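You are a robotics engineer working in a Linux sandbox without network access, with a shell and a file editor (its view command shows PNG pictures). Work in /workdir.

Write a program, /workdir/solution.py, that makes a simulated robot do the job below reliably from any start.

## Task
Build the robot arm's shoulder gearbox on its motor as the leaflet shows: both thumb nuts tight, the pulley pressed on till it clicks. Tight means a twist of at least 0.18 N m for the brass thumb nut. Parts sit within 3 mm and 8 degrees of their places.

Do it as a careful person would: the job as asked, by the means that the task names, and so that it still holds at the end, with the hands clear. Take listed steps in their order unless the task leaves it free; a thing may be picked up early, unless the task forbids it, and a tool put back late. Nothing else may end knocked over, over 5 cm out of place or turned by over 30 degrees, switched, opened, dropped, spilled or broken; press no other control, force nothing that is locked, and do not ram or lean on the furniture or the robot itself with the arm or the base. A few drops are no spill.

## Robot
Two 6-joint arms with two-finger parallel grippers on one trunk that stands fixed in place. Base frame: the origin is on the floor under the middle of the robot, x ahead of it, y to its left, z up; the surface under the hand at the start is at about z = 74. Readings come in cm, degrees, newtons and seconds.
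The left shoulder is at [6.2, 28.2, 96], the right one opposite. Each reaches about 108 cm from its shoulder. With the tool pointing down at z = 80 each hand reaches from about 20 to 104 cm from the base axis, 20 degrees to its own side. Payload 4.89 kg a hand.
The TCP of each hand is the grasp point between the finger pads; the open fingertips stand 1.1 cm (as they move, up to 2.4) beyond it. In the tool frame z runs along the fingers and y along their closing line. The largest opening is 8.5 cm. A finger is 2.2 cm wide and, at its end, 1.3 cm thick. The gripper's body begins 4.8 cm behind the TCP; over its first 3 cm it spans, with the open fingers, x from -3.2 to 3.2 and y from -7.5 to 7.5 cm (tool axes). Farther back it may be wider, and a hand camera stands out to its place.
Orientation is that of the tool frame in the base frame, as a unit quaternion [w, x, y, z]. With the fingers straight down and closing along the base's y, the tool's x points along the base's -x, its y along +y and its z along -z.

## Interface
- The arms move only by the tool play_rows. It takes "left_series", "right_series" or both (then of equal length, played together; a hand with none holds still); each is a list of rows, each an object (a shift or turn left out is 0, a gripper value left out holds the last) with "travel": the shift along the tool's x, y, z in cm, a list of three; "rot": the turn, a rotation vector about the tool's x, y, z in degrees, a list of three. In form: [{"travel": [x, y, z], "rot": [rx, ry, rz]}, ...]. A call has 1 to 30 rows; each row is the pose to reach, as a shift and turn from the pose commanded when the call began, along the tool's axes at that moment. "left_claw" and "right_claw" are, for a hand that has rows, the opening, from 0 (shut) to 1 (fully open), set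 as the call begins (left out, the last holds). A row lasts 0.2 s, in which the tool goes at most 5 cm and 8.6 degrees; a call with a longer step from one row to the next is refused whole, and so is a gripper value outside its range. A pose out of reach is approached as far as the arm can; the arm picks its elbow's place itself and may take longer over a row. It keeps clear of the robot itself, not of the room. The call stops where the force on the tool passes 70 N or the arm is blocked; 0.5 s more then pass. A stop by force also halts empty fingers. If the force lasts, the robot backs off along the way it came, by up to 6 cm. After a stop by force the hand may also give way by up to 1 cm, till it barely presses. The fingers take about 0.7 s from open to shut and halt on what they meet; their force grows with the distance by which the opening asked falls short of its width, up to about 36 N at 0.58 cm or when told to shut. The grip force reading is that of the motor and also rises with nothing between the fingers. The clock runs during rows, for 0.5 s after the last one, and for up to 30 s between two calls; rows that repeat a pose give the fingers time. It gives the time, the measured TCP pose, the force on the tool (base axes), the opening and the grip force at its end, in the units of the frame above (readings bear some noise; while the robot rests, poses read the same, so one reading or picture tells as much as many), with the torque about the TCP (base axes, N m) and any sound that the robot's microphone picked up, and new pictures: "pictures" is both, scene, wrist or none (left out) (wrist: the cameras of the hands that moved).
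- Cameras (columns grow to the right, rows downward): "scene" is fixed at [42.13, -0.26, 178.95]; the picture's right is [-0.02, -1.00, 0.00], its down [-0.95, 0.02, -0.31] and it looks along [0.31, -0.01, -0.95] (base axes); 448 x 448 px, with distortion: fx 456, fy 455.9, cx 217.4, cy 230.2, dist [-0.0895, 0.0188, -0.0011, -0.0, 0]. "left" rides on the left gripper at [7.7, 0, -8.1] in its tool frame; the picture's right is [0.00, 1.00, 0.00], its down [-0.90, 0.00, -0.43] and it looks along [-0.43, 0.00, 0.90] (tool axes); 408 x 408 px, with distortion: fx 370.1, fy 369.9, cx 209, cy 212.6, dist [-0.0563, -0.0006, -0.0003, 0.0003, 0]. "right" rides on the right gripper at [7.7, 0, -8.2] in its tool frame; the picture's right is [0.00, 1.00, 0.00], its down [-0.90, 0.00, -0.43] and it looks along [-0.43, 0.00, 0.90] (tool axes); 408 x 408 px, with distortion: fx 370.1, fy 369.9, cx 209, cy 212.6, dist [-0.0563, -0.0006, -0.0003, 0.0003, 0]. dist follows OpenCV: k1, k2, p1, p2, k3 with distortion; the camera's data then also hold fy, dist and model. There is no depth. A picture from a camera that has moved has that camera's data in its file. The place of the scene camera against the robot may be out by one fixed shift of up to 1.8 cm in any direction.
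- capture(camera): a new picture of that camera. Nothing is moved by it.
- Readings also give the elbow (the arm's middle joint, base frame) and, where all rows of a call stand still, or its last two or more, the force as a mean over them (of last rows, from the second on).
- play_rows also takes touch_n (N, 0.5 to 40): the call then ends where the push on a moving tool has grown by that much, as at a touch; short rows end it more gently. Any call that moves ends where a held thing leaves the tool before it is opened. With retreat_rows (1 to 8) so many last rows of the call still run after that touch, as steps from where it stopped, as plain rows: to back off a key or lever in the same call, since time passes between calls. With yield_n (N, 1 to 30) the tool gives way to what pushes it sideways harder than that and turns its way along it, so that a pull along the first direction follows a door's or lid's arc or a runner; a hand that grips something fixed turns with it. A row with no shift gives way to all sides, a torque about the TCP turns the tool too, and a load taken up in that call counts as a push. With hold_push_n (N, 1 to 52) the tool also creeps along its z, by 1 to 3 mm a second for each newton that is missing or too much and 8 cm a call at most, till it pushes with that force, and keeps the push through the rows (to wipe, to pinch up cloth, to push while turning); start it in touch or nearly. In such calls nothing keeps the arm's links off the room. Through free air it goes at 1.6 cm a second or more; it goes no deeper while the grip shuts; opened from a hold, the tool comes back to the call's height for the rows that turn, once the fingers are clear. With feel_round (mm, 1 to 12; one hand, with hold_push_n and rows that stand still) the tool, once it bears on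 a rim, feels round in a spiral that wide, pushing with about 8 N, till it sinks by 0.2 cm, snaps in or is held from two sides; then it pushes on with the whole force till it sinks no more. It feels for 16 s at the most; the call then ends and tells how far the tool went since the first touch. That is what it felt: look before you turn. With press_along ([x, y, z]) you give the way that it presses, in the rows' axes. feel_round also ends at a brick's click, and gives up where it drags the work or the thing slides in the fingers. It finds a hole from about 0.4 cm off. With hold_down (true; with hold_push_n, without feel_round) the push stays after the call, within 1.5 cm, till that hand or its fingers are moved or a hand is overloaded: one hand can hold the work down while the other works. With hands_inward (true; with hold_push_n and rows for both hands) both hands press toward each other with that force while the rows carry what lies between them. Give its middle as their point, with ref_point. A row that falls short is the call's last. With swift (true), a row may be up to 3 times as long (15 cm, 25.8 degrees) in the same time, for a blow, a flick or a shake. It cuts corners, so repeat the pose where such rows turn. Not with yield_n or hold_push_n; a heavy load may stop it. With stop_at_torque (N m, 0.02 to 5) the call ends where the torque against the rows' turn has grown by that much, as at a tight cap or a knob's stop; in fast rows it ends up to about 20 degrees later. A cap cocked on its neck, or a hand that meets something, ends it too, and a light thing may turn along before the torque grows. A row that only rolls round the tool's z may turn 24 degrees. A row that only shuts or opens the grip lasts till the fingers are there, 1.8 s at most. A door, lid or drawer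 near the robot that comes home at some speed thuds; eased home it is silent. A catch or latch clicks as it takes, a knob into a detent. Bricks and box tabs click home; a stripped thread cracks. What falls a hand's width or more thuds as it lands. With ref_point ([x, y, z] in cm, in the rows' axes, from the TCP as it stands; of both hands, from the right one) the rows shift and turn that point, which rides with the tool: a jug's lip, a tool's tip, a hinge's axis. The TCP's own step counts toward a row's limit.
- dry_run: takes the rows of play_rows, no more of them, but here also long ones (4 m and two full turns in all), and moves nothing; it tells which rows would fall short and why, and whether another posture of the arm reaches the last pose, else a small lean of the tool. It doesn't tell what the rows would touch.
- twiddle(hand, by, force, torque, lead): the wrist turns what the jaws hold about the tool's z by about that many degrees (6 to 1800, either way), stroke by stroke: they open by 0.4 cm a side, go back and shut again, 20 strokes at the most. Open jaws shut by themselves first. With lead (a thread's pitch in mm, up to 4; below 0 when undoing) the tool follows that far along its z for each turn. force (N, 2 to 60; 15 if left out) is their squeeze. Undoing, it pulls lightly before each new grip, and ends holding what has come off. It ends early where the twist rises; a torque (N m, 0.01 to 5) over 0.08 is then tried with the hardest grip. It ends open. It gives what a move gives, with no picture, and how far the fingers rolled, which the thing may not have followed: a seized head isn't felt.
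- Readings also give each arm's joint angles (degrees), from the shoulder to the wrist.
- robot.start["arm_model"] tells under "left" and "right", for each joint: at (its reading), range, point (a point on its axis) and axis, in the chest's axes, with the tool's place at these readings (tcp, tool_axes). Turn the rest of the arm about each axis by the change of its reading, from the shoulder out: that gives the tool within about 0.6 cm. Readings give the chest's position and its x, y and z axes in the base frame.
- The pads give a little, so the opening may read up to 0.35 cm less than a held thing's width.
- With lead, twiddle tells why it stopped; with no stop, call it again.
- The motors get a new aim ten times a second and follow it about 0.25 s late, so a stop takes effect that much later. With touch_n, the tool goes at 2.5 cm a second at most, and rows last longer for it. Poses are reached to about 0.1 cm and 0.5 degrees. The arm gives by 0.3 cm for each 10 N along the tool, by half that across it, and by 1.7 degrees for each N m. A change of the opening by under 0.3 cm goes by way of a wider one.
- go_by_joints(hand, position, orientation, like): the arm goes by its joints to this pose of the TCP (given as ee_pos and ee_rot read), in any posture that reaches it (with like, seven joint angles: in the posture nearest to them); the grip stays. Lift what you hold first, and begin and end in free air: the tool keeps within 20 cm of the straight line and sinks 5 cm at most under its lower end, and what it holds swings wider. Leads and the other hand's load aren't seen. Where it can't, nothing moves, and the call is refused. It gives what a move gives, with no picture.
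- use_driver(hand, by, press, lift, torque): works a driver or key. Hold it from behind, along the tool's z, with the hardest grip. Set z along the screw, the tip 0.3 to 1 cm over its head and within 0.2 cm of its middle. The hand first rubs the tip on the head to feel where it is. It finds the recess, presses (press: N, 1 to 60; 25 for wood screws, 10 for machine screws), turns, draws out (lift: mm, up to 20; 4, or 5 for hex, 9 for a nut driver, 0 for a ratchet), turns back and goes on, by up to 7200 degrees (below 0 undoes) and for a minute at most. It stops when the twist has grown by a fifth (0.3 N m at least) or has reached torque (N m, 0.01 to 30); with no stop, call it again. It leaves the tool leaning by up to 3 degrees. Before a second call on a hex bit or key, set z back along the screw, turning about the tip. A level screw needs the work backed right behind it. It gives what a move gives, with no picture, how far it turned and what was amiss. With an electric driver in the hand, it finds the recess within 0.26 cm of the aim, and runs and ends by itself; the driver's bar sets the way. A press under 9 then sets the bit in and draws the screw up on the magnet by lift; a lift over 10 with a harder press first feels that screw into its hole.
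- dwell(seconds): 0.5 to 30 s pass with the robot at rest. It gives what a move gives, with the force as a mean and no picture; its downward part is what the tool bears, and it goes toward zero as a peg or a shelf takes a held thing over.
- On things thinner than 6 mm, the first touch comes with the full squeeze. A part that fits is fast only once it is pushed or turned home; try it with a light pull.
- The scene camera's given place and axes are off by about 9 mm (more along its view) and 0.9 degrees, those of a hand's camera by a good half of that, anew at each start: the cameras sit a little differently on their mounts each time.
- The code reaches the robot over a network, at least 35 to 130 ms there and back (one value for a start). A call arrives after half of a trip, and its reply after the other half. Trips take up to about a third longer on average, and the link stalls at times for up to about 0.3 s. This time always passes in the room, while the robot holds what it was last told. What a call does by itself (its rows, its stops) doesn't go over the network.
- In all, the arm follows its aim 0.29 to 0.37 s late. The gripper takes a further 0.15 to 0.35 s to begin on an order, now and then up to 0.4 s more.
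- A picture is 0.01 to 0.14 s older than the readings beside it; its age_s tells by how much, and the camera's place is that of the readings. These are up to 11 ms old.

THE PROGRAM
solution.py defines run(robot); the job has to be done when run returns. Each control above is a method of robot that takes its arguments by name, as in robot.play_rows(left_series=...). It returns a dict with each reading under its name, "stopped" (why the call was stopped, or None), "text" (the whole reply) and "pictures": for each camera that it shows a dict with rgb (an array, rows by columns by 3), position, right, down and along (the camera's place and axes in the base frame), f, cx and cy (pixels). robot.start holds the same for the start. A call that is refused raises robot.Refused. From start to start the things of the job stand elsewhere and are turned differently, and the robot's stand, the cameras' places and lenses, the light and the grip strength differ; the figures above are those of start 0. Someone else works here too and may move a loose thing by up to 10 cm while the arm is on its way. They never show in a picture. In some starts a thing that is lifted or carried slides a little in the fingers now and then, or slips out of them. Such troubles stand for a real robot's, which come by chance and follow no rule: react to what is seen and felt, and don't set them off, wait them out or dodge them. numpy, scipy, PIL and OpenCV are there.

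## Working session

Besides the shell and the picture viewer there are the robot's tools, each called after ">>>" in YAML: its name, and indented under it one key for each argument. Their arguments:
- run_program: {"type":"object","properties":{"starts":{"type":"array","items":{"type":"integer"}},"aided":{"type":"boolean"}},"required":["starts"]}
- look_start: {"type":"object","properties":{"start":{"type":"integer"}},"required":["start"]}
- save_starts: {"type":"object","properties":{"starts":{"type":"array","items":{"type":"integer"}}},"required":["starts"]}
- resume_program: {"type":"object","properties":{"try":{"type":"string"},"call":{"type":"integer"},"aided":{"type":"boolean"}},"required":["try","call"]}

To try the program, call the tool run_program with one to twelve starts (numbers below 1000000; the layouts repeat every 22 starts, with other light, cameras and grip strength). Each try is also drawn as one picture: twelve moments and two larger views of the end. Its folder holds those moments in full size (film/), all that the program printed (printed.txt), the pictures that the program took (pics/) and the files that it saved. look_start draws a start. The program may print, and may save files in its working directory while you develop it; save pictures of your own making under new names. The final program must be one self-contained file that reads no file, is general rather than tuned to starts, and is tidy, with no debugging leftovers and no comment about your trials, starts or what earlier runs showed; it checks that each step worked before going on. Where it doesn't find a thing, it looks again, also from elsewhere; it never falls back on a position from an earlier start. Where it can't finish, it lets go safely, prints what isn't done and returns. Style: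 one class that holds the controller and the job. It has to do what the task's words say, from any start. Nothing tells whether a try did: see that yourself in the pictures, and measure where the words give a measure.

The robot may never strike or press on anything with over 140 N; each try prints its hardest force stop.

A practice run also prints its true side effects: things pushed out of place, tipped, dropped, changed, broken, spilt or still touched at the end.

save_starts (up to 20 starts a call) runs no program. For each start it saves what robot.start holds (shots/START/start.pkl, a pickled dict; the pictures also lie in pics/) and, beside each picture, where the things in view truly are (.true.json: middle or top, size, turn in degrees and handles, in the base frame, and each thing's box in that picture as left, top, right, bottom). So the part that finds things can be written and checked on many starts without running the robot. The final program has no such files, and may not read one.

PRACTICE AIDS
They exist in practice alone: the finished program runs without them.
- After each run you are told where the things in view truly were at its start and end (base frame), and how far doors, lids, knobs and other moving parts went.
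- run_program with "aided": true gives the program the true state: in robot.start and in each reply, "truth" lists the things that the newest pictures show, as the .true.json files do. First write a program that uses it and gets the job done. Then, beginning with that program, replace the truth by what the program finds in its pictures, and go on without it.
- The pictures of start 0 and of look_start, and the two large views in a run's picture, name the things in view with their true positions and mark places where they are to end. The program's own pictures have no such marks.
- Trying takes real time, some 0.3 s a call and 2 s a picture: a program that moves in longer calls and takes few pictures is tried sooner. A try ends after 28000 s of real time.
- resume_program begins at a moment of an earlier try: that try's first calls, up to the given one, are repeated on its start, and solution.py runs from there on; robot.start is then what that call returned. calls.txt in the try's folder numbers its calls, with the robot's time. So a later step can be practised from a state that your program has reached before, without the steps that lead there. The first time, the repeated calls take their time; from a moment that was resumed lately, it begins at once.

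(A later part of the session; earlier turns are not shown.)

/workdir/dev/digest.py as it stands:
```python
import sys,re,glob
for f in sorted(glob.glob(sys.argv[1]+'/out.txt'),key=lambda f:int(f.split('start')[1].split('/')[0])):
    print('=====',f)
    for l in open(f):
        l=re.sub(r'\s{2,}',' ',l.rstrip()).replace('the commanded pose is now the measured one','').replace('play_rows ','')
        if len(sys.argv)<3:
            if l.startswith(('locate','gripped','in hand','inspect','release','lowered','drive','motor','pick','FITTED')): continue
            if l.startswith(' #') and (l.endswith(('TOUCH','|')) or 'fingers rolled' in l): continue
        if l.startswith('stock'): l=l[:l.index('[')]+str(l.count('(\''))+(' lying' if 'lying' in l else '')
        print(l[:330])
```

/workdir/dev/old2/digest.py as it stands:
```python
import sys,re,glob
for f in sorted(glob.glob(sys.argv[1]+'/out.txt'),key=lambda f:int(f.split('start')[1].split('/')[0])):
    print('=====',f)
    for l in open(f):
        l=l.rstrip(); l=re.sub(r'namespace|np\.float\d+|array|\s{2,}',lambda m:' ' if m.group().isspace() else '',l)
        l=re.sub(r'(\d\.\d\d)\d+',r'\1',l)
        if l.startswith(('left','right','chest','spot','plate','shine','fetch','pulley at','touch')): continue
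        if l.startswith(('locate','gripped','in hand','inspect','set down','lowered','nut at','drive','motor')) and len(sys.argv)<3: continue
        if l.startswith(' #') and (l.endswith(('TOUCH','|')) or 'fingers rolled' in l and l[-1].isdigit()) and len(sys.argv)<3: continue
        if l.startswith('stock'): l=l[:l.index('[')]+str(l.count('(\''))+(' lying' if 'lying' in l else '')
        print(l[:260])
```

View /tmp/m.png

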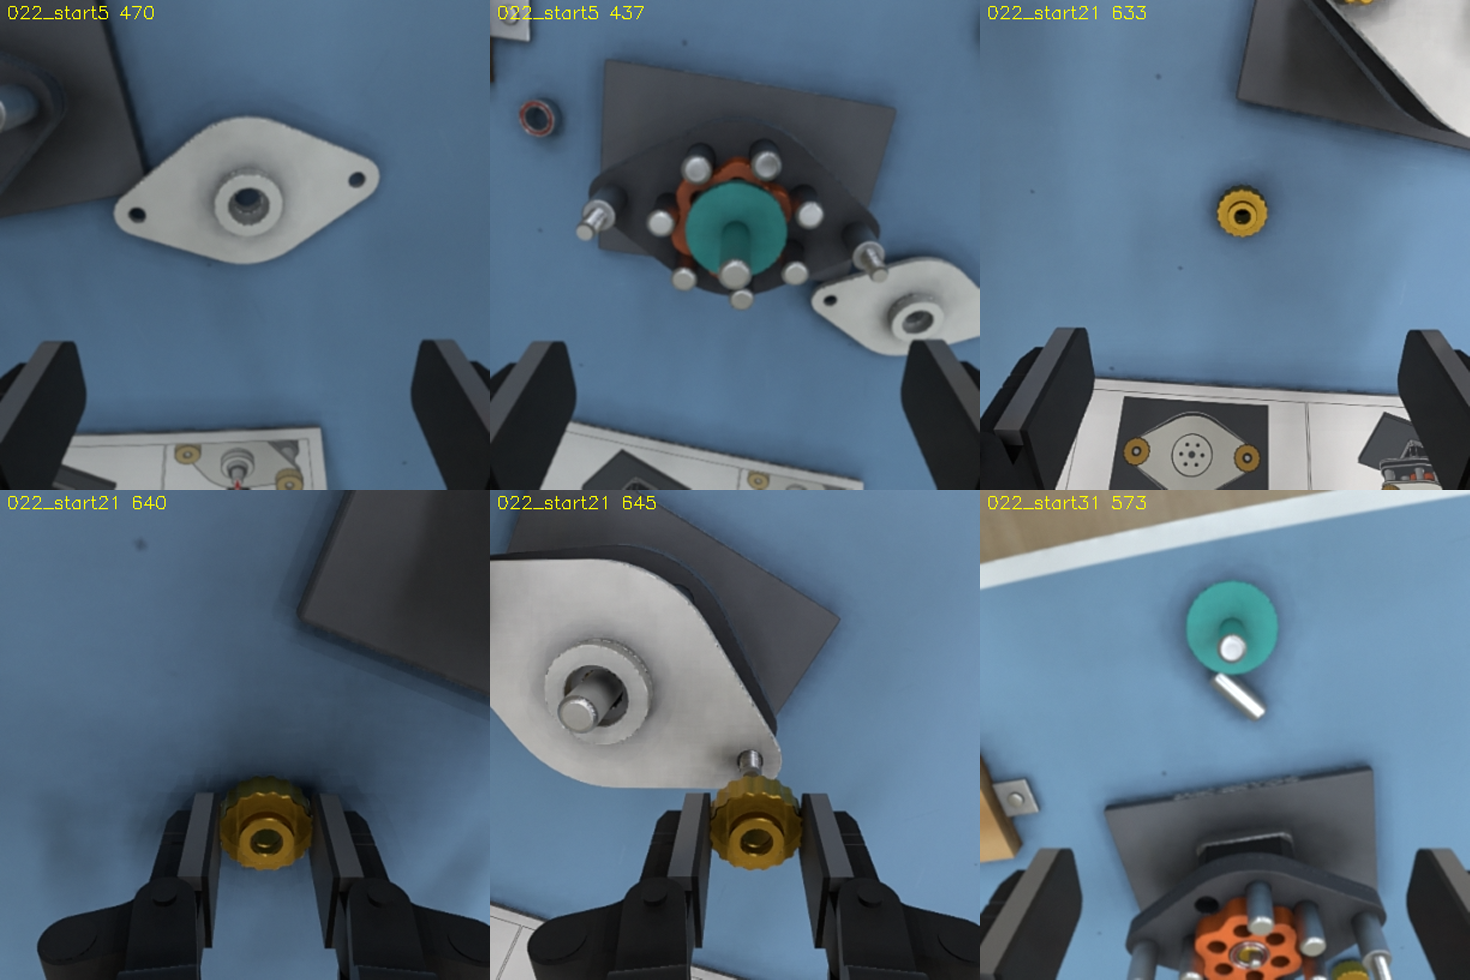

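```bash
cd /workdir/dev && for s in 10 16 21 25; do python digest.py ../runs/022_start$s all | grep -v -E "^(in hand|gripped|lowered|inspect)" | grep -E -A9 "^Trouble|=====" | grep -v -E "TOUCH|^FITTED|^stock|^--" | cut -c1-210; done | head -190
```

```text
===== ../runs/022_start10/out.txt
motor [86. 5.01 80.36] -89.95
survey 79 0.0 set() 15 []
locate 82 bearing [73.85 23.86 73.96] [ 0.03 -0.03 0. ] 0.0 0.98 1.0
pick 82 148.8 bearing [73.88 23.82 73.96] left 0 [0. 0. 0.] 3.03
release 103 bearing [85.99 4.78 80.38]
locate 112 disc [72.65 15.16 73.96] [ 0.07 -0.01 0. ] 18.29 0.93 0.92
Trouble: the pin slipped out of the fingers.
survey 407 0.0 {'pin'} 6 [('lying pin', [88.8, -6.3], 0.98)]
locate 412 lying pin [88.85 -6.29 73.96] [ 0.06 -0.1 0. ] 15.36 1.0 0.81
locate 417 lying pin [88.91 -6.4 73.96] [0.01 0.06 0. ] 15.2 1.0 0.91
pick 417 662.8 lying pin [88.92 -6.34 73.96] left 0 [-164.8 50. 0. ] 0.3
release 432 pin [89.06 -9.03 73.94]
locate 439 pin [89.06 -9.03 73.96] [-0.07 0. 0. ] -0.0 1.0 1.0
pick 439 710.2 pin [88.99 -9.03 73.96] right 0 [-10. 0. 0.] 1.71
===== ../runs/022_start16/out.txt
motor [86.01 4.99 80.38] -89.98
survey 77 0.0 set() 15 [('pin', [85.6, -51.8], 0.77)]
locate 80 bearing [81.06 25.04 73.98] [-0.07 0.02 0. ] -0.0 0.98 1.0
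pick 80 147.3 bearing [80.98 25.07 73.98] left 0 [-0. 0. 0.] 1.57
 #90 t=162.9 l {} pos=[84.16, 11.85, 93.76] F=[0.2, 0.4, 0.6] w=0.01 | heard: thud stopped in row 10 (left hand): the held thing left the tool; 
Trouble: the bearing slipped out of the fingers.
survey 119 0.0 set() 15 [('pin', [85.4, -51.8], 0.77)]
locate 124 bearing [90.36 22.19 73.98] [-0.11 -0.06 0. ] 0.0 0.99 1.0
pick 124 233.8 bearing [90.25 22.13 73.98] left 0 [-0. 0. 0.] 2.59
release 145 bearing [85.99 4.75 80.39]
locate 154 disc [71.76 7.19 73.98] [ 0.08 -0.03 0. ] 40.97 0.94 0.95
pick 154 275.9 disc [71.83 7.16 73.98] left 0 [-19.03 0. 0. ] 2.45
Trouble: the pin slipped out of the fingers.
survey 347 0.0 {'pin'} 8 [('lying pin', [91.3, -9.2], 0.96), ('pin', [85.7, -51.8], 0.78), ('lying pin', [81.1, -9.2], 0.45)]
locate 350 lying pin [91.26 -9.16 73.98] [0.11 0.1 0. ] 112.27 1.0 0.91
locate 355 pin [86.46 -6.76 73.98] [0.02 0.01 0. ] 0.0 1.0 1.0
pick 355 601.0 pin [86.48 -6.75 73.98] left 1 [-50. -10. 0.] 1.02
release 371 pin [74.05 -1.47 73.97]
locate 377 pin [74.05 -1.47 73.98] [ 0.02 -0.04 0. ] -0.0 1.0 1.0
pick 377 634.6 pin [74.07 -1.51 73.98] left 0 [-20. 0. 0.] 3.67
Trouble: no pin is to be had.
survey 491 0.0 {'pin'} 6 [('lying pin', [91.3, -9.2], 0.97), ('pin', [85.4, -51.8], 0.78)]
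locate 496 lying pin [91.26 -9.16 73.98] [0.12 0.1 0. ] 112.31 1.0 0.94
Trouble: no pin is to be had.
survey 525 0.0 {'pin'} 6 [('lying pin', [91.3, -9.2], 0.96), ('pin', [85.0, -51.9], 0.76)]
locate 530 lying pin [91.26 -9.16 73.98] [0.11 0.07 0. ] 112.36 1.0 0.97
locate 534 lying pin [91.37 -9.08 73.98] [-0. 0.01 0. ] 112.23 1.0 0.94
pick 534 918.9 lying pin [91.37 -9.07 73.98] right 1 [112.23 0. 0. ] 3.58
release 548 lying pin [72.54 -1.56 74. ]
locate 554 lying pin [72.54 -1.56 73.98] [ 0.06 -0. 0. ] 15.84 1.0 0.62
pick 554 952.2 lying pin [72.61 -1.56 73.98] right 0 [ 15.84 -40. 0. ] 2.16
Trouble: the fingers missed the cover.
survey 681 0.0 set() 5 [('pin', [86.3, -51.8], 0.77)]
locate 686 cover [85.41 27.74 73.98] [0.04 0.01 0. ] 162.12 0.96 0.95
pick 686 1177.7 cover [85.45 27.75 73.98] left 0 [-0. 0. 0.] 3.56
release 709 cover [86.03 4.93 82.84]
locate 719 nut [ 77.31 -31.21 73.98] [ 0.23 -0.06 0. ] -0.0 1.0 1.0
pick 719 1230.3 nut [ 77.53 -31.26 73.98] right 0 [0. 0. 0.] 3.01
Trouble: the nut slipped out of the fingers.
survey 786 0.0 set() 3 [('pin', [85.3, -51.8], 0.78), ('pin', [121.7, 26.8], 0.76)]
locate 791 nut [98.31 5.69 73.98] [0.18 0.01 0. ] 0.0 0.97 1.0
pick 791 1521.6 nut [98.48 5.71 73.98] left 1 [-40. -20. -0.] 0.34
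 #801 t=1536.5 l {} pos=[97.72, 6.13, 93.53] F=[-0.1, -0.7, 0.2] w=0.01 | heard: thud stopped in row 8 (left hand): the held thing left the tool; 
Trouble: the nut slipped out of the fingers.
survey 824 0.0 set() 3 [('pin', [85.4, -51.6], 0.8)]
locate 829 nut [98.01 5.84 73.98] [ 0.23 -0.07 0. ] 0.0 0.96 1.0
pick 829 1595.0 nut [98.24 5.77 73.98] left 1 [-40. -20. -0.] 0.13
release 845 nut [93.63 19.47 73.97]
locate 851 nut [93.63 19.47 73.98] [-0.07 -0.03 0. ] 0.0 1.0 1.0
pick 851 1629.1 nut [93.57 19.44 73.98] left 0 [-10. 0. 0.] 3.21
===== ../runs/022_start21/out.txt
motor [80.99 -4.99 80.35] -90.3
survey 79 0.0 set() 15 []
locate 84 bearing [66.74 17.71 73.95] [-0. 0.01 0. ] 0.0 0.98 1.0
pick 84 162.5 bearing [66.74 17.72 73.95] left 0 [-10. 0. 0.] 4.05
release 105 bearing [80.98 -5.2 80.37]
locate 114 disc [77.99 15.16 73.95] [ 0.07 -0.04 0. ] 8.0 0.93 0.95
pick 114 206.8 disc [78.06 15.12 73.95] left 0 [8. 0. 0.] 4.03
Trouble: the pin slipped out of the fingers.
 #273 t=443.6 r {} pos=[94.97, -37.15, 80.97] F=[0.0, -0.8, 0.0] w=0.03 | stopped in row 3 (right hand): the held thing left the tool; 
Trouble: stopped in row 3 (right hand): the held thing left the tool; .
survey 302 0.0 {'pin'} 8 [('lying pin', [94.9, -38.5], 0.98), ('pin', [94.2, -37.5], 0.78), ('pin', [94.0, -39.6], 0.76)]
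locate 307 lying pin [ 94.94 -38.54 73.95] [0.03 0.04 0. ] 88.61 1.0 0.62
locate 311 pin [ 68.39 -33.44 73.95] [-0.08 -0. 0. ] -0.0 1.0 1.0
pick 311 523.5 pin [ 68.31 -33.45 73.95] right 0 [-0. 0. 0.] 5.97
release 332 pin [84.13 -4.32 79.34]
locate 341 pin [ 80.84 -18.29 73.95] [0.04 0.03 0. ] 0.0 1.0 1.0
Trouble: the fingers missed the rotor.
survey 486 0.0 set() 6 []
locate 491 rotor [83.39 17.71 73.95] [ 0.09 -0.05 0. ] 0.0 0.88 0.9
pick 491 821.8 rotor [83.48 17.66 73.95] left 0 [-10. 0. 0.] 6.12
drive pins 505 43.0 1.22
release 518 rotor [80.96 -5.01 80.74]
locate 527 cover [92.84 14.56 73.95] [0.03 0.08 0. ] 91.26 1.0 0.96
pick 527 879.5 cover [92.87 14.64 73.95] left 0 [-10. 0. 0.] 4.44
Trouble: the nut slipped out of the fingers.
survey 628 0.0 set() 3 [('pin', [115.5, 25.5], 0.77)]
locate 633 nut [ 92.24 -11.54 73.95] [-0.02 0.05 0. ] -0.0 1.0 1.0
pick 633 1219.7 nut [ 92.22 -11.49 73.95] right 0 [20. 0. 0.] 1.17
 #651 t=1251.7 r {'hold_push_n': 6.0, 'feel_round': 2.0} pos=[80.92, 0.7, 86.18] F=[0.7, -0.7, 1.3] w=2.68 | the right tool went since the first touch: [-0.17, -0.2, -1.3] stopped in row 3 (right hand): it sank
 #652 t=1318.2 twiddle r {'hand': 'right', 'by': 1440, 'lead': 1.25, 'torque': 0.3} pos=[81.03, 0.76, 86.18] F=[0.5, -0.9, -0.6] w=4.11 | fingers rolled: 1060.0 strokes: 7
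 #654 t=1382.7 twiddle r {'hand': 'right', 'by': 1440, 'lead': 1.25, 'torque': 0.3} pos=[81.03, 0.79, 86.77] F=[0.4, 0.4, -0.6] w=2.5 | fingers rolled: 900.0 strokes: 6
===== ../runs/022_start25/out.txt
motor [80.99 10. 80.38] -90.04
survey 79 0.0 {'nut', 'pin'} 13 [('nut', [63.6, -21.5], 0.9), ('pin', [61.9, 2.4], 0.9), ('pin', [78.7, -47.1], 0.78)]
locate 84 nut [ 63.59 -21.45 73.98] [0.13 0.11 0. ] 0.0 1.0 1.0
locate 89 pin [61.94 2.4 73.98] [ 0.08 -0.07 0. ] 0.0 0.95 1.0
locate 93 bearing [88.64 24. 73.98] [-0.04 0.03 0. ] 0.0 0.98 1.0
pick 93 168.4 bearing [88.59 24.03 73.98] left 0 [-40. 0. 0.] 0.99
release 114 bearing [81.01 9.74 80.38]
Trouble: the pin slipped out of the fingers.
survey 243 0.0 {'nut', 'pin'} 9 [('lying pin', [91.9, 15.0], 0.96), ('nut', [63.6, -21.5], 0.91), ('pin', [61.9, 2.4], 0.9), ('pin', [79.6, -47.1], 0.78), ('pin', [90.7, 16.2], 0.77), ('pin', [91.3, 14.2], 0.77
locate 248 lying pin [91.94 15. 73.98] [0.1 0.09 0. ] 109.0 1.0 0.97
locate 253 nut [ 63.59 -21.45 73.98] [0.13 0.11 0. ] 0.0 1.0 0.98
locate 258 pin [61.94 2.4 73.98] [ 0.09 -0.06 0. ] -0.0 0.98 1.0
locate 262 pin [62.02 2.34 73.98] [ 0.01 -0.01 0. ] -0.0 0.95 1.0
pick 262 445.8 pin [62.03 2.33 73.98] left 0 [-20. 0. 0.] 5.55
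release 283 pin [82.37 12.92 79.36]
Trouble: the pin slipped out of the fingers.
 #362 t=582.7 l {} pos=[89.36, -4.87, 80.99] F=[0.1, 0.1, 0.4] w=0.02 | stopped in row 2 (left hand): the held thing left the tool; 
Trouble: stopped in row 2 (left hand): the held thing left the tool; .
survey 391 0.0 {'nut', 'pin'} 6 [('lying pin', [88.2, -6.6], 0.98), ('lying pin', [91.9, 15.0], 0.96), ('nut', [63.6, -21.5], 0.9), ('pin', [79.0, -47.1], 0.78), ('pin', [90.7, 16.2], 0.77), ('pin', [91.3, 14.2
locate 394 lying pin [88.19 -6.6 73.98] [ 0.08 -0.03 0. ] 48.47 1.0 0.97
locate 399 lying pin [91.94 15. 73.98] [0.11 0.07 0. ] 109.06 1.0 0.91
locate 404 nut [ 63.59 -21.45 73.98] [0.15 0.11 0. ] 0.0 1.0 1.0
locate 409 pin [ 89.09 -12.3 73.98] [0.08 0.03 0. ] -0.0 1.0 1.0
pick 409 686.2 pin [ 89.17 -12.27 73.98] left 1 [-30. -20. 0.] 5.59
release 425 pin [68.99 3.06 73.99]
Trouble: the fingers missed the lying pin.
survey 500 0.0 {'nut', 'pin'} 5 [('lying pin', [90.4, -0.8], 0.96), ('lying pin', [91.9, 15.0], 0.96), ('nut', [63.6, -21.3], 0.92), ('pin', [90.7, 16.2], 0.78), ('pin', [91.3, 14.2], 0.77), ('pin', [79.2, -47.
locate 505 lying pin [90.44 -0.75 73.98] [0.18 0.06 0. ] 56.77 1.0 1.0
locate 509 nut [ 63.59 -21.3 73.98] [ 0.15 -0.04 0. ] -0.0 1.0 1.0
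locate 514 pin [90.77 12.06 73.98] [0.64 1.52 0. ] 0.0 0.3 0.19
survey 535 0.0 {'nut', 'pin'} 5 [('lying pin', [91.9, 15.0], 0.96), ('lying pin', [90.4, -0.6], 0.94), ('nut', [63.6, -21.5], 0.9), ('pin', [78.7, -47.1], 0.78), ('pin', [91.3, 14.2], 0.78), ('pin', [90.7, 16.2
locate 540 lying pin [91.94 15. 73.98] [0.1 0.1 0. ] 109.03 1.0 0.91
locate 545 lying pin [90.44 -0.6 73.98] [ 0.16 -0.06 0. ] 56.58 1.0 0.94
locate 549 nut [ 63.59 -21.45 73.98] [0.11 0.12 0. ] -0.0 1.0 1.0
Trouble: the nut slipped out of the fingers.
survey 791 0.0 set() 3 [('pin', [78.9, -47.1], 0.78)]
locate 796 nut [67.34 -1.8 73.98] [0.09 0.08 0. ] -0.0 1.0 1.0
pick 796 1509.4 nut [67.43 -1.72 73.98] left 0 [-30. 0. 0.] 1.9
 #815 t=1600.6 twiddle l {'hand': 'left', 'by': 1440, 'lead': 1.25, 'torque': 0.3} pos=[80.98, 15.76, 86.57] F=[0.5, -0.2, 0.0] w=4.19 | fingers rolled: 1060.0 strokes: 7
 #817 t=1665.1 twiddle l {'hand': 'left', 'by': 1440, 'lead': 1.25, 'torque': 0.3} pos=[80.99, 15.8, 86.21] F=[-0.8, 0.6, 0.7] w=4.19 | fingers rolled: 900.0 strokes: 6
 #819 t=1727.7 twiddle l {'hand': 'left', 'by': 1440, 'lead': 1.25, 'torque': 0.3} pos=[80.98, 15.79, 86.15] F=[1.3, -0.7, -0.3] w=4.19 | fingers rolled: 468.0 strokes: 7
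 #821 t=1741.3 twiddle l {'hand': 'left', 'by': 1440, 'lead': 1.25, 'torque': 0.3} pos=[80.99, 15.79, 86.15] F=[0.9, 0.4, -0.5] w=4.15 | fingers rolled: 0.0 strokes: 2 stopped: the twist at the wrist rose to th
Trouble: the bearing did not go into its seat.
release 869 bearing [68.98 10.53 73.96]
locate 875 bearing [68.98 10.53 73.98] [-0.07 -0. 0. ] -0.0 0.97 1.0
pick 875 1829.9 bearing [68.91 10.53 73.98] left 0 [-20. 0. 0.] 2.56
release 897 bearing [80.99 10.02 84.02]
locate 907 pulley [ 90.44 -19.8 73.98] [-0.04 -0.04 0. ] 43.67 0.97 0.98
pick 907 1876.4 pulley [ 90.4 -19.84 73.98] right 2 [10. 0. 0.] 4.16
Trouble: the pulley slipped out of the fingers.
survey 939 0.0 set() 1 [('pin', [79.0, -47.1], 0.78)]
locate 944 pulley [96.59 -5.55 73.98] [-0.07 -0. 0. ] 10.87 0.95 0.99
pick 944 1954.4 pulley [96.52 -5.55 73.98] right 3 [-10. -20. 0.] 0.78
release 960 pulley [67.42 4.55 74.08]
locate 967 pulley [67.42 4.55 73.98] [0.06 0.03 0. ] 44.05 0.98 0.96
pick 967 1998.4 pulley [67.48 4.58 73.98] left 0 [-20. 0. 0.] 4.16
```

```bash
cd /workdir/dev; ls; wc -l *.py; cat a_head.py b_parts.py
```

```text
W0.pkl
a_head.py
b_parts.py
base.py
build.sh
c_class.py
cal1.py
col.py
collect.py
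core.py
d_stock.py
det.py
digest.py
e_job.py
geo.py
geo2.py
geo3.py
harness.py
mock.py
mont.py
old
old2
rot.py
t1.py
t10.py
t11.py
t2.py
t3.py
t4.py
t5.py
t6.py
t7.py
t8.py
t9.py
truth.py
vis.py
x1.py
x10.py
x2.py
x3.py
x4.py
x5.py
x6.py
x7.py
x8.py
x9.py
   145 a_head.py
   252 b_parts.py
    41 base.py
   324 c_class.py
    41 cal1.py
    22 col.py
    31 collect.py
   401 core.py
   138 d_stock.py
    23 det.py
    10 digest.py
   399 e_job.py
    13 geo.py
    24 geo2.py
    14 geo3.py
    57 harness.py
    48 mock.py
    11 mont.py
    21 rot.py
    12 t1.py
    27 t10.py
     6 t11.py
    19 t2.py
    11 t3.py
    10 t4.py
    13 t5.py
     6 t6.py
    14 t7.py
    17 t8.py
    15 t9.py
    19 truth.py
    45 vis.py
    12 x1.py
     3 x10.py
    13 x2.py
    21 x3.py
    20 x4.py
    13 x5.py
    11 x6.py
    35 x7.py
    26 x8.py
     3 x9.py
  2386 total
"""Builds the shoulder gearbox on its motor, following the leaflet. Units: cm, degrees, N."""
from types import SimpleNamespace as Record

import cv2
import numpy as np
from scipy import ndimage
from scipy.optimize import least_squares
from scipy.spatial import cKDTree
from scipy.spatial.distance import cdist
from scipy.spatial.transform import Rotation

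HANDS = ("left", "right")
UP = np.array([0.0, 0.0, 1.0])
TABLE_Z = 74.0

# The arm: shoulder-to-wrist length in use, the wrist's offsets, and the last joint's range in use.
ARM_LENGTH, WRIST_SIDE, WRIST_STEP, TOOL_LENGTH, ROLL_RANGE = 81.0, 13.4, 10.0, 24.2, 166.0
WRIST_RADIUS = 6.5
FULL_OPENING, JITTER, COMPLIANCE = 8.5, 0.055, np.array([0.015, 0.015, 0.03])
TOOL_DOWN = np.diag([-1.0, 1.0, -1.0])
CAMERA_PLACE = np.array([7.7, 0.0, -8.1])
CAMERA_AXES = Rotation.from_euler("zy", [90.0, -25.52], degrees=True).as_matrix()

# The motor. Heights count from the top of its plate, angles from the direction of its cam.
PLATE_HEIGHT, CAM_OFFSET, RING_RADIUS, HOLE_RADIUS, STUD_RADIUS = 6.4, 0.3, 3.2, 0.63, 5.8
CAM_TIP, STANDOFF_TOP, COVER_TOP, BOSS_TOP, STUD_TOP, SHAFT_TOP = 1.9, 2.4, 3.0, 4.0, 4.3, 6.0
PIN_FOOT, ROTOR_FOOT, BEARING_FOOT, PULLEY_FOOT = -1.0, 0.45, 3.35, 4.78
THREAD_LENGTH, THREAD_PITCH, NUT_TORQUE = 0.75, 0.125, 0.3
BLOCK_HEIGHT = 2.1


def turn(axis, degrees):
    return Rotation.from_euler(axis, degrees, degrees=True).as_matrix()


def spin(vector):
    """The rotation matrix of a rotation vector in degrees."""
    return Rotation.from_rotvec(vector, degrees=True).as_matrix()


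def spin_of(matrix):
    return Rotation.from_matrix(matrix).as_rotvec(degrees=True)


def attitude(yaw, lean=0.0):
    """The tool's axes. A negative lean points the fingers away from the camera's side."""
    return turn("z", yaw) @ turn("y", lean) @ TOOL_DOWN


def wrap(angle, period=360.0):
    return (angle + period / 2) % period - period / 2


def polar(radius, angle, z=0.0):
    radius, angle, z = np.broadcast_arrays(radius, np.radians(angle), z)
    return np.stack([radius * np.cos(angle), radius * np.sin(angle), z], -1)


def unit(vector):
    return vector / np.linalg.norm(vector, axis=-1, keepdims=True)


def fingertip(opening):
    """How far the fingertips stand beyond the TCP."""
    return float(np.interp(opening, [0.0, 1.7, 3.46, 5.13, 6.82, 8.5], [2.39, 2.42, 2.33, 2.08, 1.68, 1.1]))


def hand_boxes(opening, inner=None):
    """The hand as boxes (low corner, high corner) in the tool frame; y stands for both sides."""
    half, tip = opening / 2, fingertip(opening)
    gap = half if inner is None else inner / 2
    return np.array([
        [[-1.1, gap, tip - 4.0], [1.1, half + 1.35, fingertip(2 * gap)]],
        [[-1.5, gap, tip - 6.5], [1.5, half + 3.1, tip - 4.0]],
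        [[-1.7, 5.3, -9.5], [1.7, 7.5, -3.2]],
        [[-2.2, 0.0, -10.0], [2.2, 7.5, -4.8]],
        [[-5.7, 0.0, -13.0], [9.8, 2.0, -8.1]],
        [[-5.0, 0.0, -32.0], [5.0, 5.0, -10.0]],
    ])


def circles(centres, radius, count, outward=True):
    """Points on level circles, and their normals."""
    normals = polar(1.0, np.arange(count) * 360.0 / count)
    centres = np.reshape(centres, (-1, 1, 3)).astype(float)
    points = (centres + radius * normals).reshape(-1, 3)
    return points, np.tile(normals if outward else -normals, (len(centres), 1))


def project(view, points):
    """Pixels of points of the base frame."""
    local = (np.asarray(points) - view.position) @ view.axes
    depth = np.maximum(local[..., 2], 0.1)
    x, y = np.clip(local[..., 0] / depth, -1.5, 1.5), np.clip(local[..., 1] / depth, -1.5, 1.5)
    k1, k2, p1, p2, k3 = view.dist
    r = x * x + y * y
    gain = 1 + r * (k1 + r * (k2 + r * k3))
    u = x * gain + 2 * p1 * x * y + p2 * (r + 2 * x * x)
    v = y * gain + p1 * (r + 2 * y * y) + 2 * p2 * x * y
    return np.stack([u, v], -1) * view.focal + view.centre


def sample(image, pixels):
    return ndimage.map_coordinates(image, [pixels[..., 1], pixels[..., 0]], order=1, mode="nearest")


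def find_edges(view, image, points, normals, reach, ridge=False):
    """Near each model point, the pixel where the image falls most steeply along the normal
    (or peaks, for a ridge). Gives the pixels, the normals in the picture and the contrasts."""
    pixels = project(view, points)
    tangent = unit(project(view, points + 0.01 * np.cross(UP, normals)) - pixels)
    across = np.stack([tangent[:, 1], -tangent[:, 0]], -1)
    across *= np.sign(((project(view, points + 0.01 * normals) - pixels) * across).sum(1))[:, None]
    steps = np.arange(-reach - 3, reach + 3.01, 0.25)
    profile = sample(image, pixels[:, None] + steps[None, :, None] * across[:, None])
    if ridge:
        response = -64 * ndimage.gaussian_filter1d(profile, 6, axis=1, order=2, mode="nearest")
    else:
        response = -4 * ndimage.gaussian_filter1d(profile, 3, axis=1, order=1, mode="nearest")
    best, each = response[:, 12:-12].argmax(1) + 12, np.arange(len(points))
    before, peak, after = (response[each, best + k] for k in (-1, 0, 1))
    good = (peak >= before) & (peak >= after) & (peak > 0) & (sample(view.clear, pixels) > 0.99)
    shift = steps[best] + good * 0.125 * (before - after) / np.minimum(before - 2 * peak + after, -1e-9)
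    return pixels + shift[:, None] * across, across, peak * good


def level_grid(centre, half, cell):
    """A square of points on a level plane, indexed by x and y."""
    ticks = np.arange(-round(half / cell), round(half / cell) + 1) * cell
    x, y = np.meshgrid(ticks, ticks, indexing="ij")
    return np.asarray(centre) + np.stack([x, y, 0 * x], -1)


def largest(mask):
    """The largest connected piece of a mask."""
    labels, count = ndimage.label(mask)
    return labels == 1 + np.argmax(np.bincount(labels.ravel(), minlength=2)[1:])


def convex(mask):
    """The convex hull of a mask."""
    hull = cv2.convexHull(cv2.findNonZero(mask.astype(np.uint8)))
    return cv2.fillConvexPoly(np.zeros(mask.shape, np.uint8), hull, 1) > 0


def joined(*outlines):
    return tuple(np.concatenate(arrays) for arrays in zip(*outlines))


def lozenge(middle, end, z):
    """The outline of the cover or of the motor's plate: a middle circle tapering to two ends."""
    flank = np.degrees(np.arccos((middle - end) / STUD_RADIUS))
    share = np.linspace(0.0, 1.0, 8)[1:-1, None]
    points, normals = [], []
    for angle in np.arange(0.0, 360.0, 15.0):
        at_end = abs(wrap(angle, 180.0)) < flank
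        centre = [np.sign(np.cos(np.radians(angle))) * STUD_RADIUS * at_end, 0.0, z]
        points.append([centre + polar(end if at_end else middle, angle)])
        normals.append([polar(1.0, angle)])
    for angle in (flank, -flank, 180 + flank, 180 - flank):
        tip = polar(end, angle, z) + [np.sign(np.cos(np.radians(angle))) * STUD_RADIUS, 0.0, 0.0]
        points.append(share * tip + (1 - share) * polar(middle, angle, z))
        normals.append(np.tile(polar(1.0, angle), (len(share), 1)))
    return np.concatenate(points), np.concatenate(normals)


def lobes(z):
    """The outline of the six-lobed disc: a cycloid less the radius of the ring pins."""
    t = np.arange(72) * 5.0
    path = polar(RING_RADIUS, t, z) + polar(CAM_OFFSET, 7 * t)
    normals = unit(polar(RING_RADIUS, t) + polar(7 * CAM_OFFSET, 7 * t))
    return path - 0.68 * normals, normals


def bar(length, width, z):
    """The outline of a rectangle that lies along x."""
    sides = [([x, s * width / 2, z], [0.0, s, 0.0]) for x in np.linspace(-0.42, 0.42, 10) * length for s in (1, -1)]
    ends = [([s * length / 2, y, z], [s, 0.0, 0.0]) for y in np.linspace(-0.3, 0.3, 6) * width for s in (1, -1)]
    return tuple(np.array(column) for column in zip(*(sides + ends)))


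def column(x, radius, low, high):
    """Points on an upright cylinder that stands at x."""
    heights = np.linspace(low, high, int((high - low) / 0.7) + 2)
    return circles([[x, 0.0, z] for z in heights], radius, int(8 + 8 * radius))[0]


def slab(length, width, low, high):
    """Points on the bottom and the top of a box that lies along x."""
    x, y = (np.linspace(-size / 2, size / 2, int(size / 0.7) + 2) for size in (length, width))
    return np.stack(np.meshgrid(x, y, [low, high]), -1).reshape(-1, 3)


# The loose parts. A part's place is the middle of its foot. It is matched (from the score "least" on) and
# measured by its face; its body is made of convex pieces; period is the turn that makes it look the same.
# The fingers close on width, with their tips grip over the foot, and in the direction across if it is given.
PARTS = {
    "cover": Record(colours=["white"], least=0.6, radius=7.0, period=180, width=3.4, grip=0.8, across=None,
                    face=joined(lozenge(4.1, 1.2, 0.6), circles(polar(STUD_RADIUS, [0, 180], 0.6), 0.47, 16, False)),
                    body=[np.r_[lozenge(4.1, 1.2, 0.0)[0], lozenge(4.1, 1.2, 0.6)[0], column(0, 1.7, 0.6, 1.6)]]),
    "pulley": Record(colours=["white"], least=0.55, radius=2.1, period=60, width=4.2, grip=0.5, across=None,
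                     face=joined(circles([0, 0, 1.8], 2.1, 72), circles(polar(1.15, np.arange(6) * 60.0, 1.8), 0.2, 6, False)),
                     body=[column(0, 2.1, 0.0, 1.8)]),
    "disc": Record(colours=["orange", "lit orange"], least=0.5, radius=2.8, period=60, width=5.1, grip=0.3, across=30.0,
                   face=joined(lobes(1.2), circles([0, 0, 1.2], 1.03, 24, False),
                               circles(polar(1.7, np.arange(6) * 60.0, 1.2), 0.52, 12, False)),
                   body=[np.r_[lobes(0.0)[0], lobes(1.2)[0]]]),
    "rotor": Record(colours=["teal"], least=0.55, radius=2.2, period=0, width=1.2, grip=2.6, across=None,
                    face=circles([0, 0, 1.4], 2.2, 48), body=[column(0, 2.2, 0.0, 1.4), column(0, 0.6, 1.4, 5.5)]),
    "nut": Record(colours=["brass"], least=0.55, radius=1.4, period=0, width=2.8, grip=0.4, across=None,
                  face=circles([0, 0, 1.4], 1.35, 48), body=[column(0, 1.4, 0.0, 1.4)]),
    "bearing": Record(colours=["red"], least=0.55, radius=1.0, period=0, width=2.0, grip=0.5, across=None,
                      face=circles([0, 0, 1.3], 0.81, 36), body=[column(0, 1.0, 0.0, 1.3)]),
    "pin": Record(colours=["steel", "white"], least=0.75, radius=0.6, period=0, width=1.2, grip=2.45, across=None,
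                  face=circles([0, 0, 3.36], 0.54, 32), body=[column(0, 0.6, 0.0, 3.4)]),
    "lying pin": Record(colours=["steel"], least=0.45, radius=1.8, period=180, width=1.2, grip=0.2, across=90.0,
                        face=bar(3.4, 0.95, 0.9), body=[slab(3.4, 1.2, 0.2, 1.1)]),
}
BY_ITS_ENDS = Record(width=3.4, grip=0.75, across=0.0, period=180)
NEEDED = {"bearing": 2, "disc": 1, "pin": 7, "rotor": 1, "cover": 1, "nut": 2, "pulley": 1}
MOTOR_BODY = [
    np.concatenate([lozenge(4.5, 1.3, z)[0] for z in (0.0, -0.8, -1.6)]),
    column(0, 4.0, -PLATE_HEIGHT, -1.0), slab(16.0, 11.2, -PLATE_HEIGHT, 1.1 - PLATE_HEIGHT),
    column(STUD_RADIUS, 0.7, 0.0, STANDOFF_TOP), column(STUD_RADIUS, 0.4, STANDOFF_TOP, STUD_TOP),
    column(-STUD_RADIUS, 0.7, 0.0, STANDOFF_TOP), column(-STUD_RADIUS, 0.4, STANDOFF_TOP, STUD_TOP),
    column(0, 0.3, 0.0, CAM_TIP),
]
CELL = 0.15
REACH_LEANS, STAND_LEANS = (-10.0, -20.0, -30.0, 20.0, 30.0, 40.0, 50.0, 58.0), (50.0, -40.0)


def placed(points, thing):
    """Points of a thing's own frame in the base frame."""
    return thing.place + points @ turn("z", thing.yaw).T


def depth_in(mask):
    """How far each cell of the table's grid lies inside the mask; below 0 outside."""
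    return CELL * (ndimage.distance_transform_edt(mask) - ndimage.distance_transform_edt(~mask))


def family(kind):
    """The name of a part, whichever way up it is."""
    return kind.split()[-1]


def margin(kind):
    """How far inside the table's mat a part must be: the white rim round it looks like lying pins."""
    return 0.8 if kind == "lying pin" else -1.0


def height_of(kind):
    return np.concatenate(PARTS[kind].body)[:, 2].max()


def ramp(value, zero, one):
    return np.clip((value - zero) / (one - zero), 0.0, 1.0)


def sort_colours(view):
    """The view, with its colours against the table's: masks for matching, shades for edges."""
    rgb = view.rgb + 4.0
    bluish = (rgb[..., 2] > 1.25 * rgb[..., 0]) & (rgb[..., 2] > rgb[..., 1]) & (view.clear > 0)
    table = np.median(rgb[bluish], 0) if bluish.sum() > 2000 else np.array([92.0, 120.0, 145.0])
    red, green, blue = np.moveaxis(np.log(cv2.GaussianBlur(rgb, (0, 0), 0.8) / table), -1, 0)
    warm, verdant = red - blue, green - (red + blue) / 2
    grey = ramp(warm, 0.15, 0.35) * ramp(warm, 0.85, 0.7) * ramp(abs(verdant + 0.03), 0.13, 0.08)
    orange = ramp(warm, 1.0, 1.2) * ramp(verdant, 0.02, -0.05)
    view.masks = {
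        "table": ramp(abs(warm), 0.2, 0.12) * ramp(abs(verdant), 0.12, 0.07),
        "steel": grey * ramp(red, -0.35, -0.1),
        "white": grey * ramp(red, 0.15, 0.35),
        "orange": orange,
        "lit orange": orange * ramp(red, 0.15, 0.4),
        "brass": ramp(warm, 0.8, 1.1) * ramp(verdant, 0.1, 0.18),
        "teal": ramp(warm, 0.1, -0.1) * ramp(verdant, 0.12, 0.25),
        "red": ramp(warm, 0.25, 0.45) * ramp(warm, 1.4, 1.1) * ramp(verdant, -0.06, -0.13),
        "wood": ramp(warm, 0.7, 0.85) * ramp(warm, 1.45, 1.25) * ramp(abs(verdant - 0.02), 0.14, 0.09),
    }
    view.unclaimed = view.clear.copy()
    red, green, blue = np.moveaxis(100.0 * rgb / table, -1, 0)
    view.shades = {"steel": red, "white": red, "orange": red - 0.5 * blue, "brass": red - blue,
                   "teal": 1.5 * green - red - 0.5 * blue, "red": 2 * (red - green)}
    return view


def stencil(kind, yaw, cell):
    """A filter that answers 1 where the part's face lies, turned by the yaw."""
    spec = PARTS[kind]
    points, normals = (array @ turn("z", yaw).T for array in spec.face)
    middle = int((spec.radius + 0.9) / cell)
    kernel = np.zeros((2 * middle + 1,) * 2, np.float32)
    taps = ((0.0, 1.0), (-0.48, -0.5), (0.48, -0.5)) if kind == "bearing" else ((-0.22, 1.0), (0.25, -1.0))
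    for offset, weight in taps:
        at = (points + offset * normals)[:, :2] / cell + middle
        low, rest = np.floor(at).astype(int), at % 1.0
        for corner in ((0, 0), (0, 1), (1, 0), (1, 1)):
            np.add.at(kernel, tuple((low + corner).T), weight * (1 - abs(rest - corner)).prod(1) / len(points))
    return kernel


def overlay(views, grid, colours):
    """The colours' masks at the grid's points, as a mean over the views that see them, and the views' weight."""
    total, weight = np.zeros((len(colours),) + grid.shape[:2], np.float32), np.zeros(grid.shape[:2], np.float32)
    for view in views:
        u, v = np.moveaxis(project(view, grid).astype(np.float32), -1, 0)
        steep = -unit(grid - view.position)[..., 2]
        seen = cv2.remap(view.unclaimed, u, v, cv2.INTER_NEAREST) * ramp(steep, 0.5, 1.0).astype(np.float32) ** 2
        weight += seen
        for layer, colour in zip(total, colours):
            layer += seen * cv2.remap(view.masks[colour].astype(np.float32), u, v, cv2.INTER_LINEAR)
    return total / np.maximum(weight, 1e-3), weight


def match(views, kind, grid, cell):
    """How well a part of the kind, standing at each of the grid's points, explains the views; and its yaw."""
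    spec = PARTS[kind]
    masks, _ = overlay(views, grid + spec.face[0][0, 2] * UP, spec.colours)
    best, best_yaw = np.full(grid.shape[:2], -1.0, np.float32), np.zeros(grid.shape[:2])
    for yaw in np.arange(0.0, max(spec.period, 1), 4.0):
        kernel = stencil(kind, yaw, cell)
        score = np.max([cv2.filter2D(mask, -1, kernel, borderType=cv2.BORDER_CONSTANT) for mask in masks], 0)
        best_yaw[score > best] = yaw
        best = np.maximum(best, score)
    return best, best_yaw


def claim(views, thing, body):
    """Keeps the outline of a known thing out of all later matches in these views."""
    for view in views:
        for piece in body:
            pixels = project(view, placed(piece, thing)).round().astype(np.int32)
            cv2.fillConvexPoly(view.unclaimed, cv2.convexHull(pixels), 0.0)


def measure(view, kind, place, yaw):
    """Fits a part's face to the edges in the view. Gives place, yaw and the share of the outline that fits."""
    spec = PARTS[kind]
    points, normals = spec.face

    def outline(values):
        return placed(points + values[3] * normals, Record(place=np.r_[values[:2], place[2]], yaw=values[2]))

    def misfit(values):
        errors = ((project(view, outline(values)) - pixels) * across).sum(1) * weight
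        return np.r_[errors, (values[2] - yaw) * (0.01 if spec.period else 100.0), values[3] * 10.0]

    values = np.r_[place[:2], yaw, 0.0]
    for reach in (4.0, 2.5, 1.5):
        pixels, across, contrast = find_edges(view, view.shades[spec.colours[0]], outline(values),
                                              normals @ turn("z", values[2]).T, reach, ridge=kind == "bearing")
        weight = np.clip(contrast / max(np.percentile(contrast, 75), 1e-6), 0.0, 1.0)
        values = least_squares(misfit, values, loss="soft_l1", f_scale=0.4).x
    share = np.mean((weight > 0.15) & (abs(misfit(values)[:-2]) < 0.8 * weight))
    return np.r_[values[:2], place[2]], values[2], share


def sight(view, kind, place, reach):
    """The best match for a part within the reach of a place, with its score, measured."""
    grid = level_grid(place, PARTS[kind].radius + reach + 1.5, 0.1)
    score, yaws = match([view], kind, grid, 0.1)
    score[np.linalg.norm(grid - place, axis=2) > reach] = -1.0
    cell = np.unravel_index(score.argmax(), score.shape)
    place, yaw, share = measure(view, kind, grid[cell], yaws[cell])
    return Record(kind=kind, place=place, yaw=yaw, score=score[cell], share=share)


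def clearance(points, position, axes, boxes):
    """The least distance from the hand's boxes to the points that stand higher than its lowest corner."""
    tips = np.array([[x, 0.0, boxes[0, 1, 2]] for x in (-1.1, 1.1)])
    local = (points[points[:, 2] > (position + tips @ axes.T)[:, 2].min() - 0.05] - position) @ axes
    local[:, 1] = abs(local[:, 1])
    outside = np.maximum(boxes[:, None, 0] - local, local - boxes[:, None, 1])
    return np.min(np.linalg.norm(np.maximum(outside, 0.0), axis=2) + np.minimum(outside.max(2), 0.0), initial=9.0)


def grip_pose(hold, place, yaw, lean=0.0):
    """The tool's pose when it holds a part that stands at the place. A leant tool holds by its lowest corner."""
    axes, along = attitude(yaw, lean), np.clip(-lean / 42.0, -1.0, 1.0)
    height = hold.grip + (1.1 - abs(along)) * abs(np.sin(np.radians(lean)))
    return place + height * UP - axes @ [along, 0.0, fingertip(hold.width)], axes


def find_drive_pins(view, foot):
    """The turn of a held rotor that is seen from the side, and how far it beats any other turn."""
    side = unit(np.cross(UP, foot - view.position))
    slope = np.linalg.norm([ndimage.gaussian_filter(np.log(layer + 20.0), 0.9, order=(0, 1))
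                            for layer in np.moveaxis(view.rgb, -1, 0)], axis=0)
    yaws = np.arange(0.0, 60.0, 0.25)
    flanks = np.array([edge * side + z * UP for edge in (-0.19, 0.19) for z in (0.15, 0.3, 0.45, 0.6)])
    points = foot + polar(1.7, yaws[:, None] + np.arange(6) * 60.0)[:, :, None] + flanks
    score = np.max([np.sqrt(sample(slope, project(view, points + shift * side + lift * UP))).mean((1, 2))
                    for shift in np.arange(-0.3, 0.31, 0.02) for lift in np.arange(-0.3, 0.31, 0.1)], 0)
    yaw = yaws[score.argmax()]
    return yaw, score.max() / score[abs(wrap(yaws - yaw, 60.0)) > 6.0].max()
```

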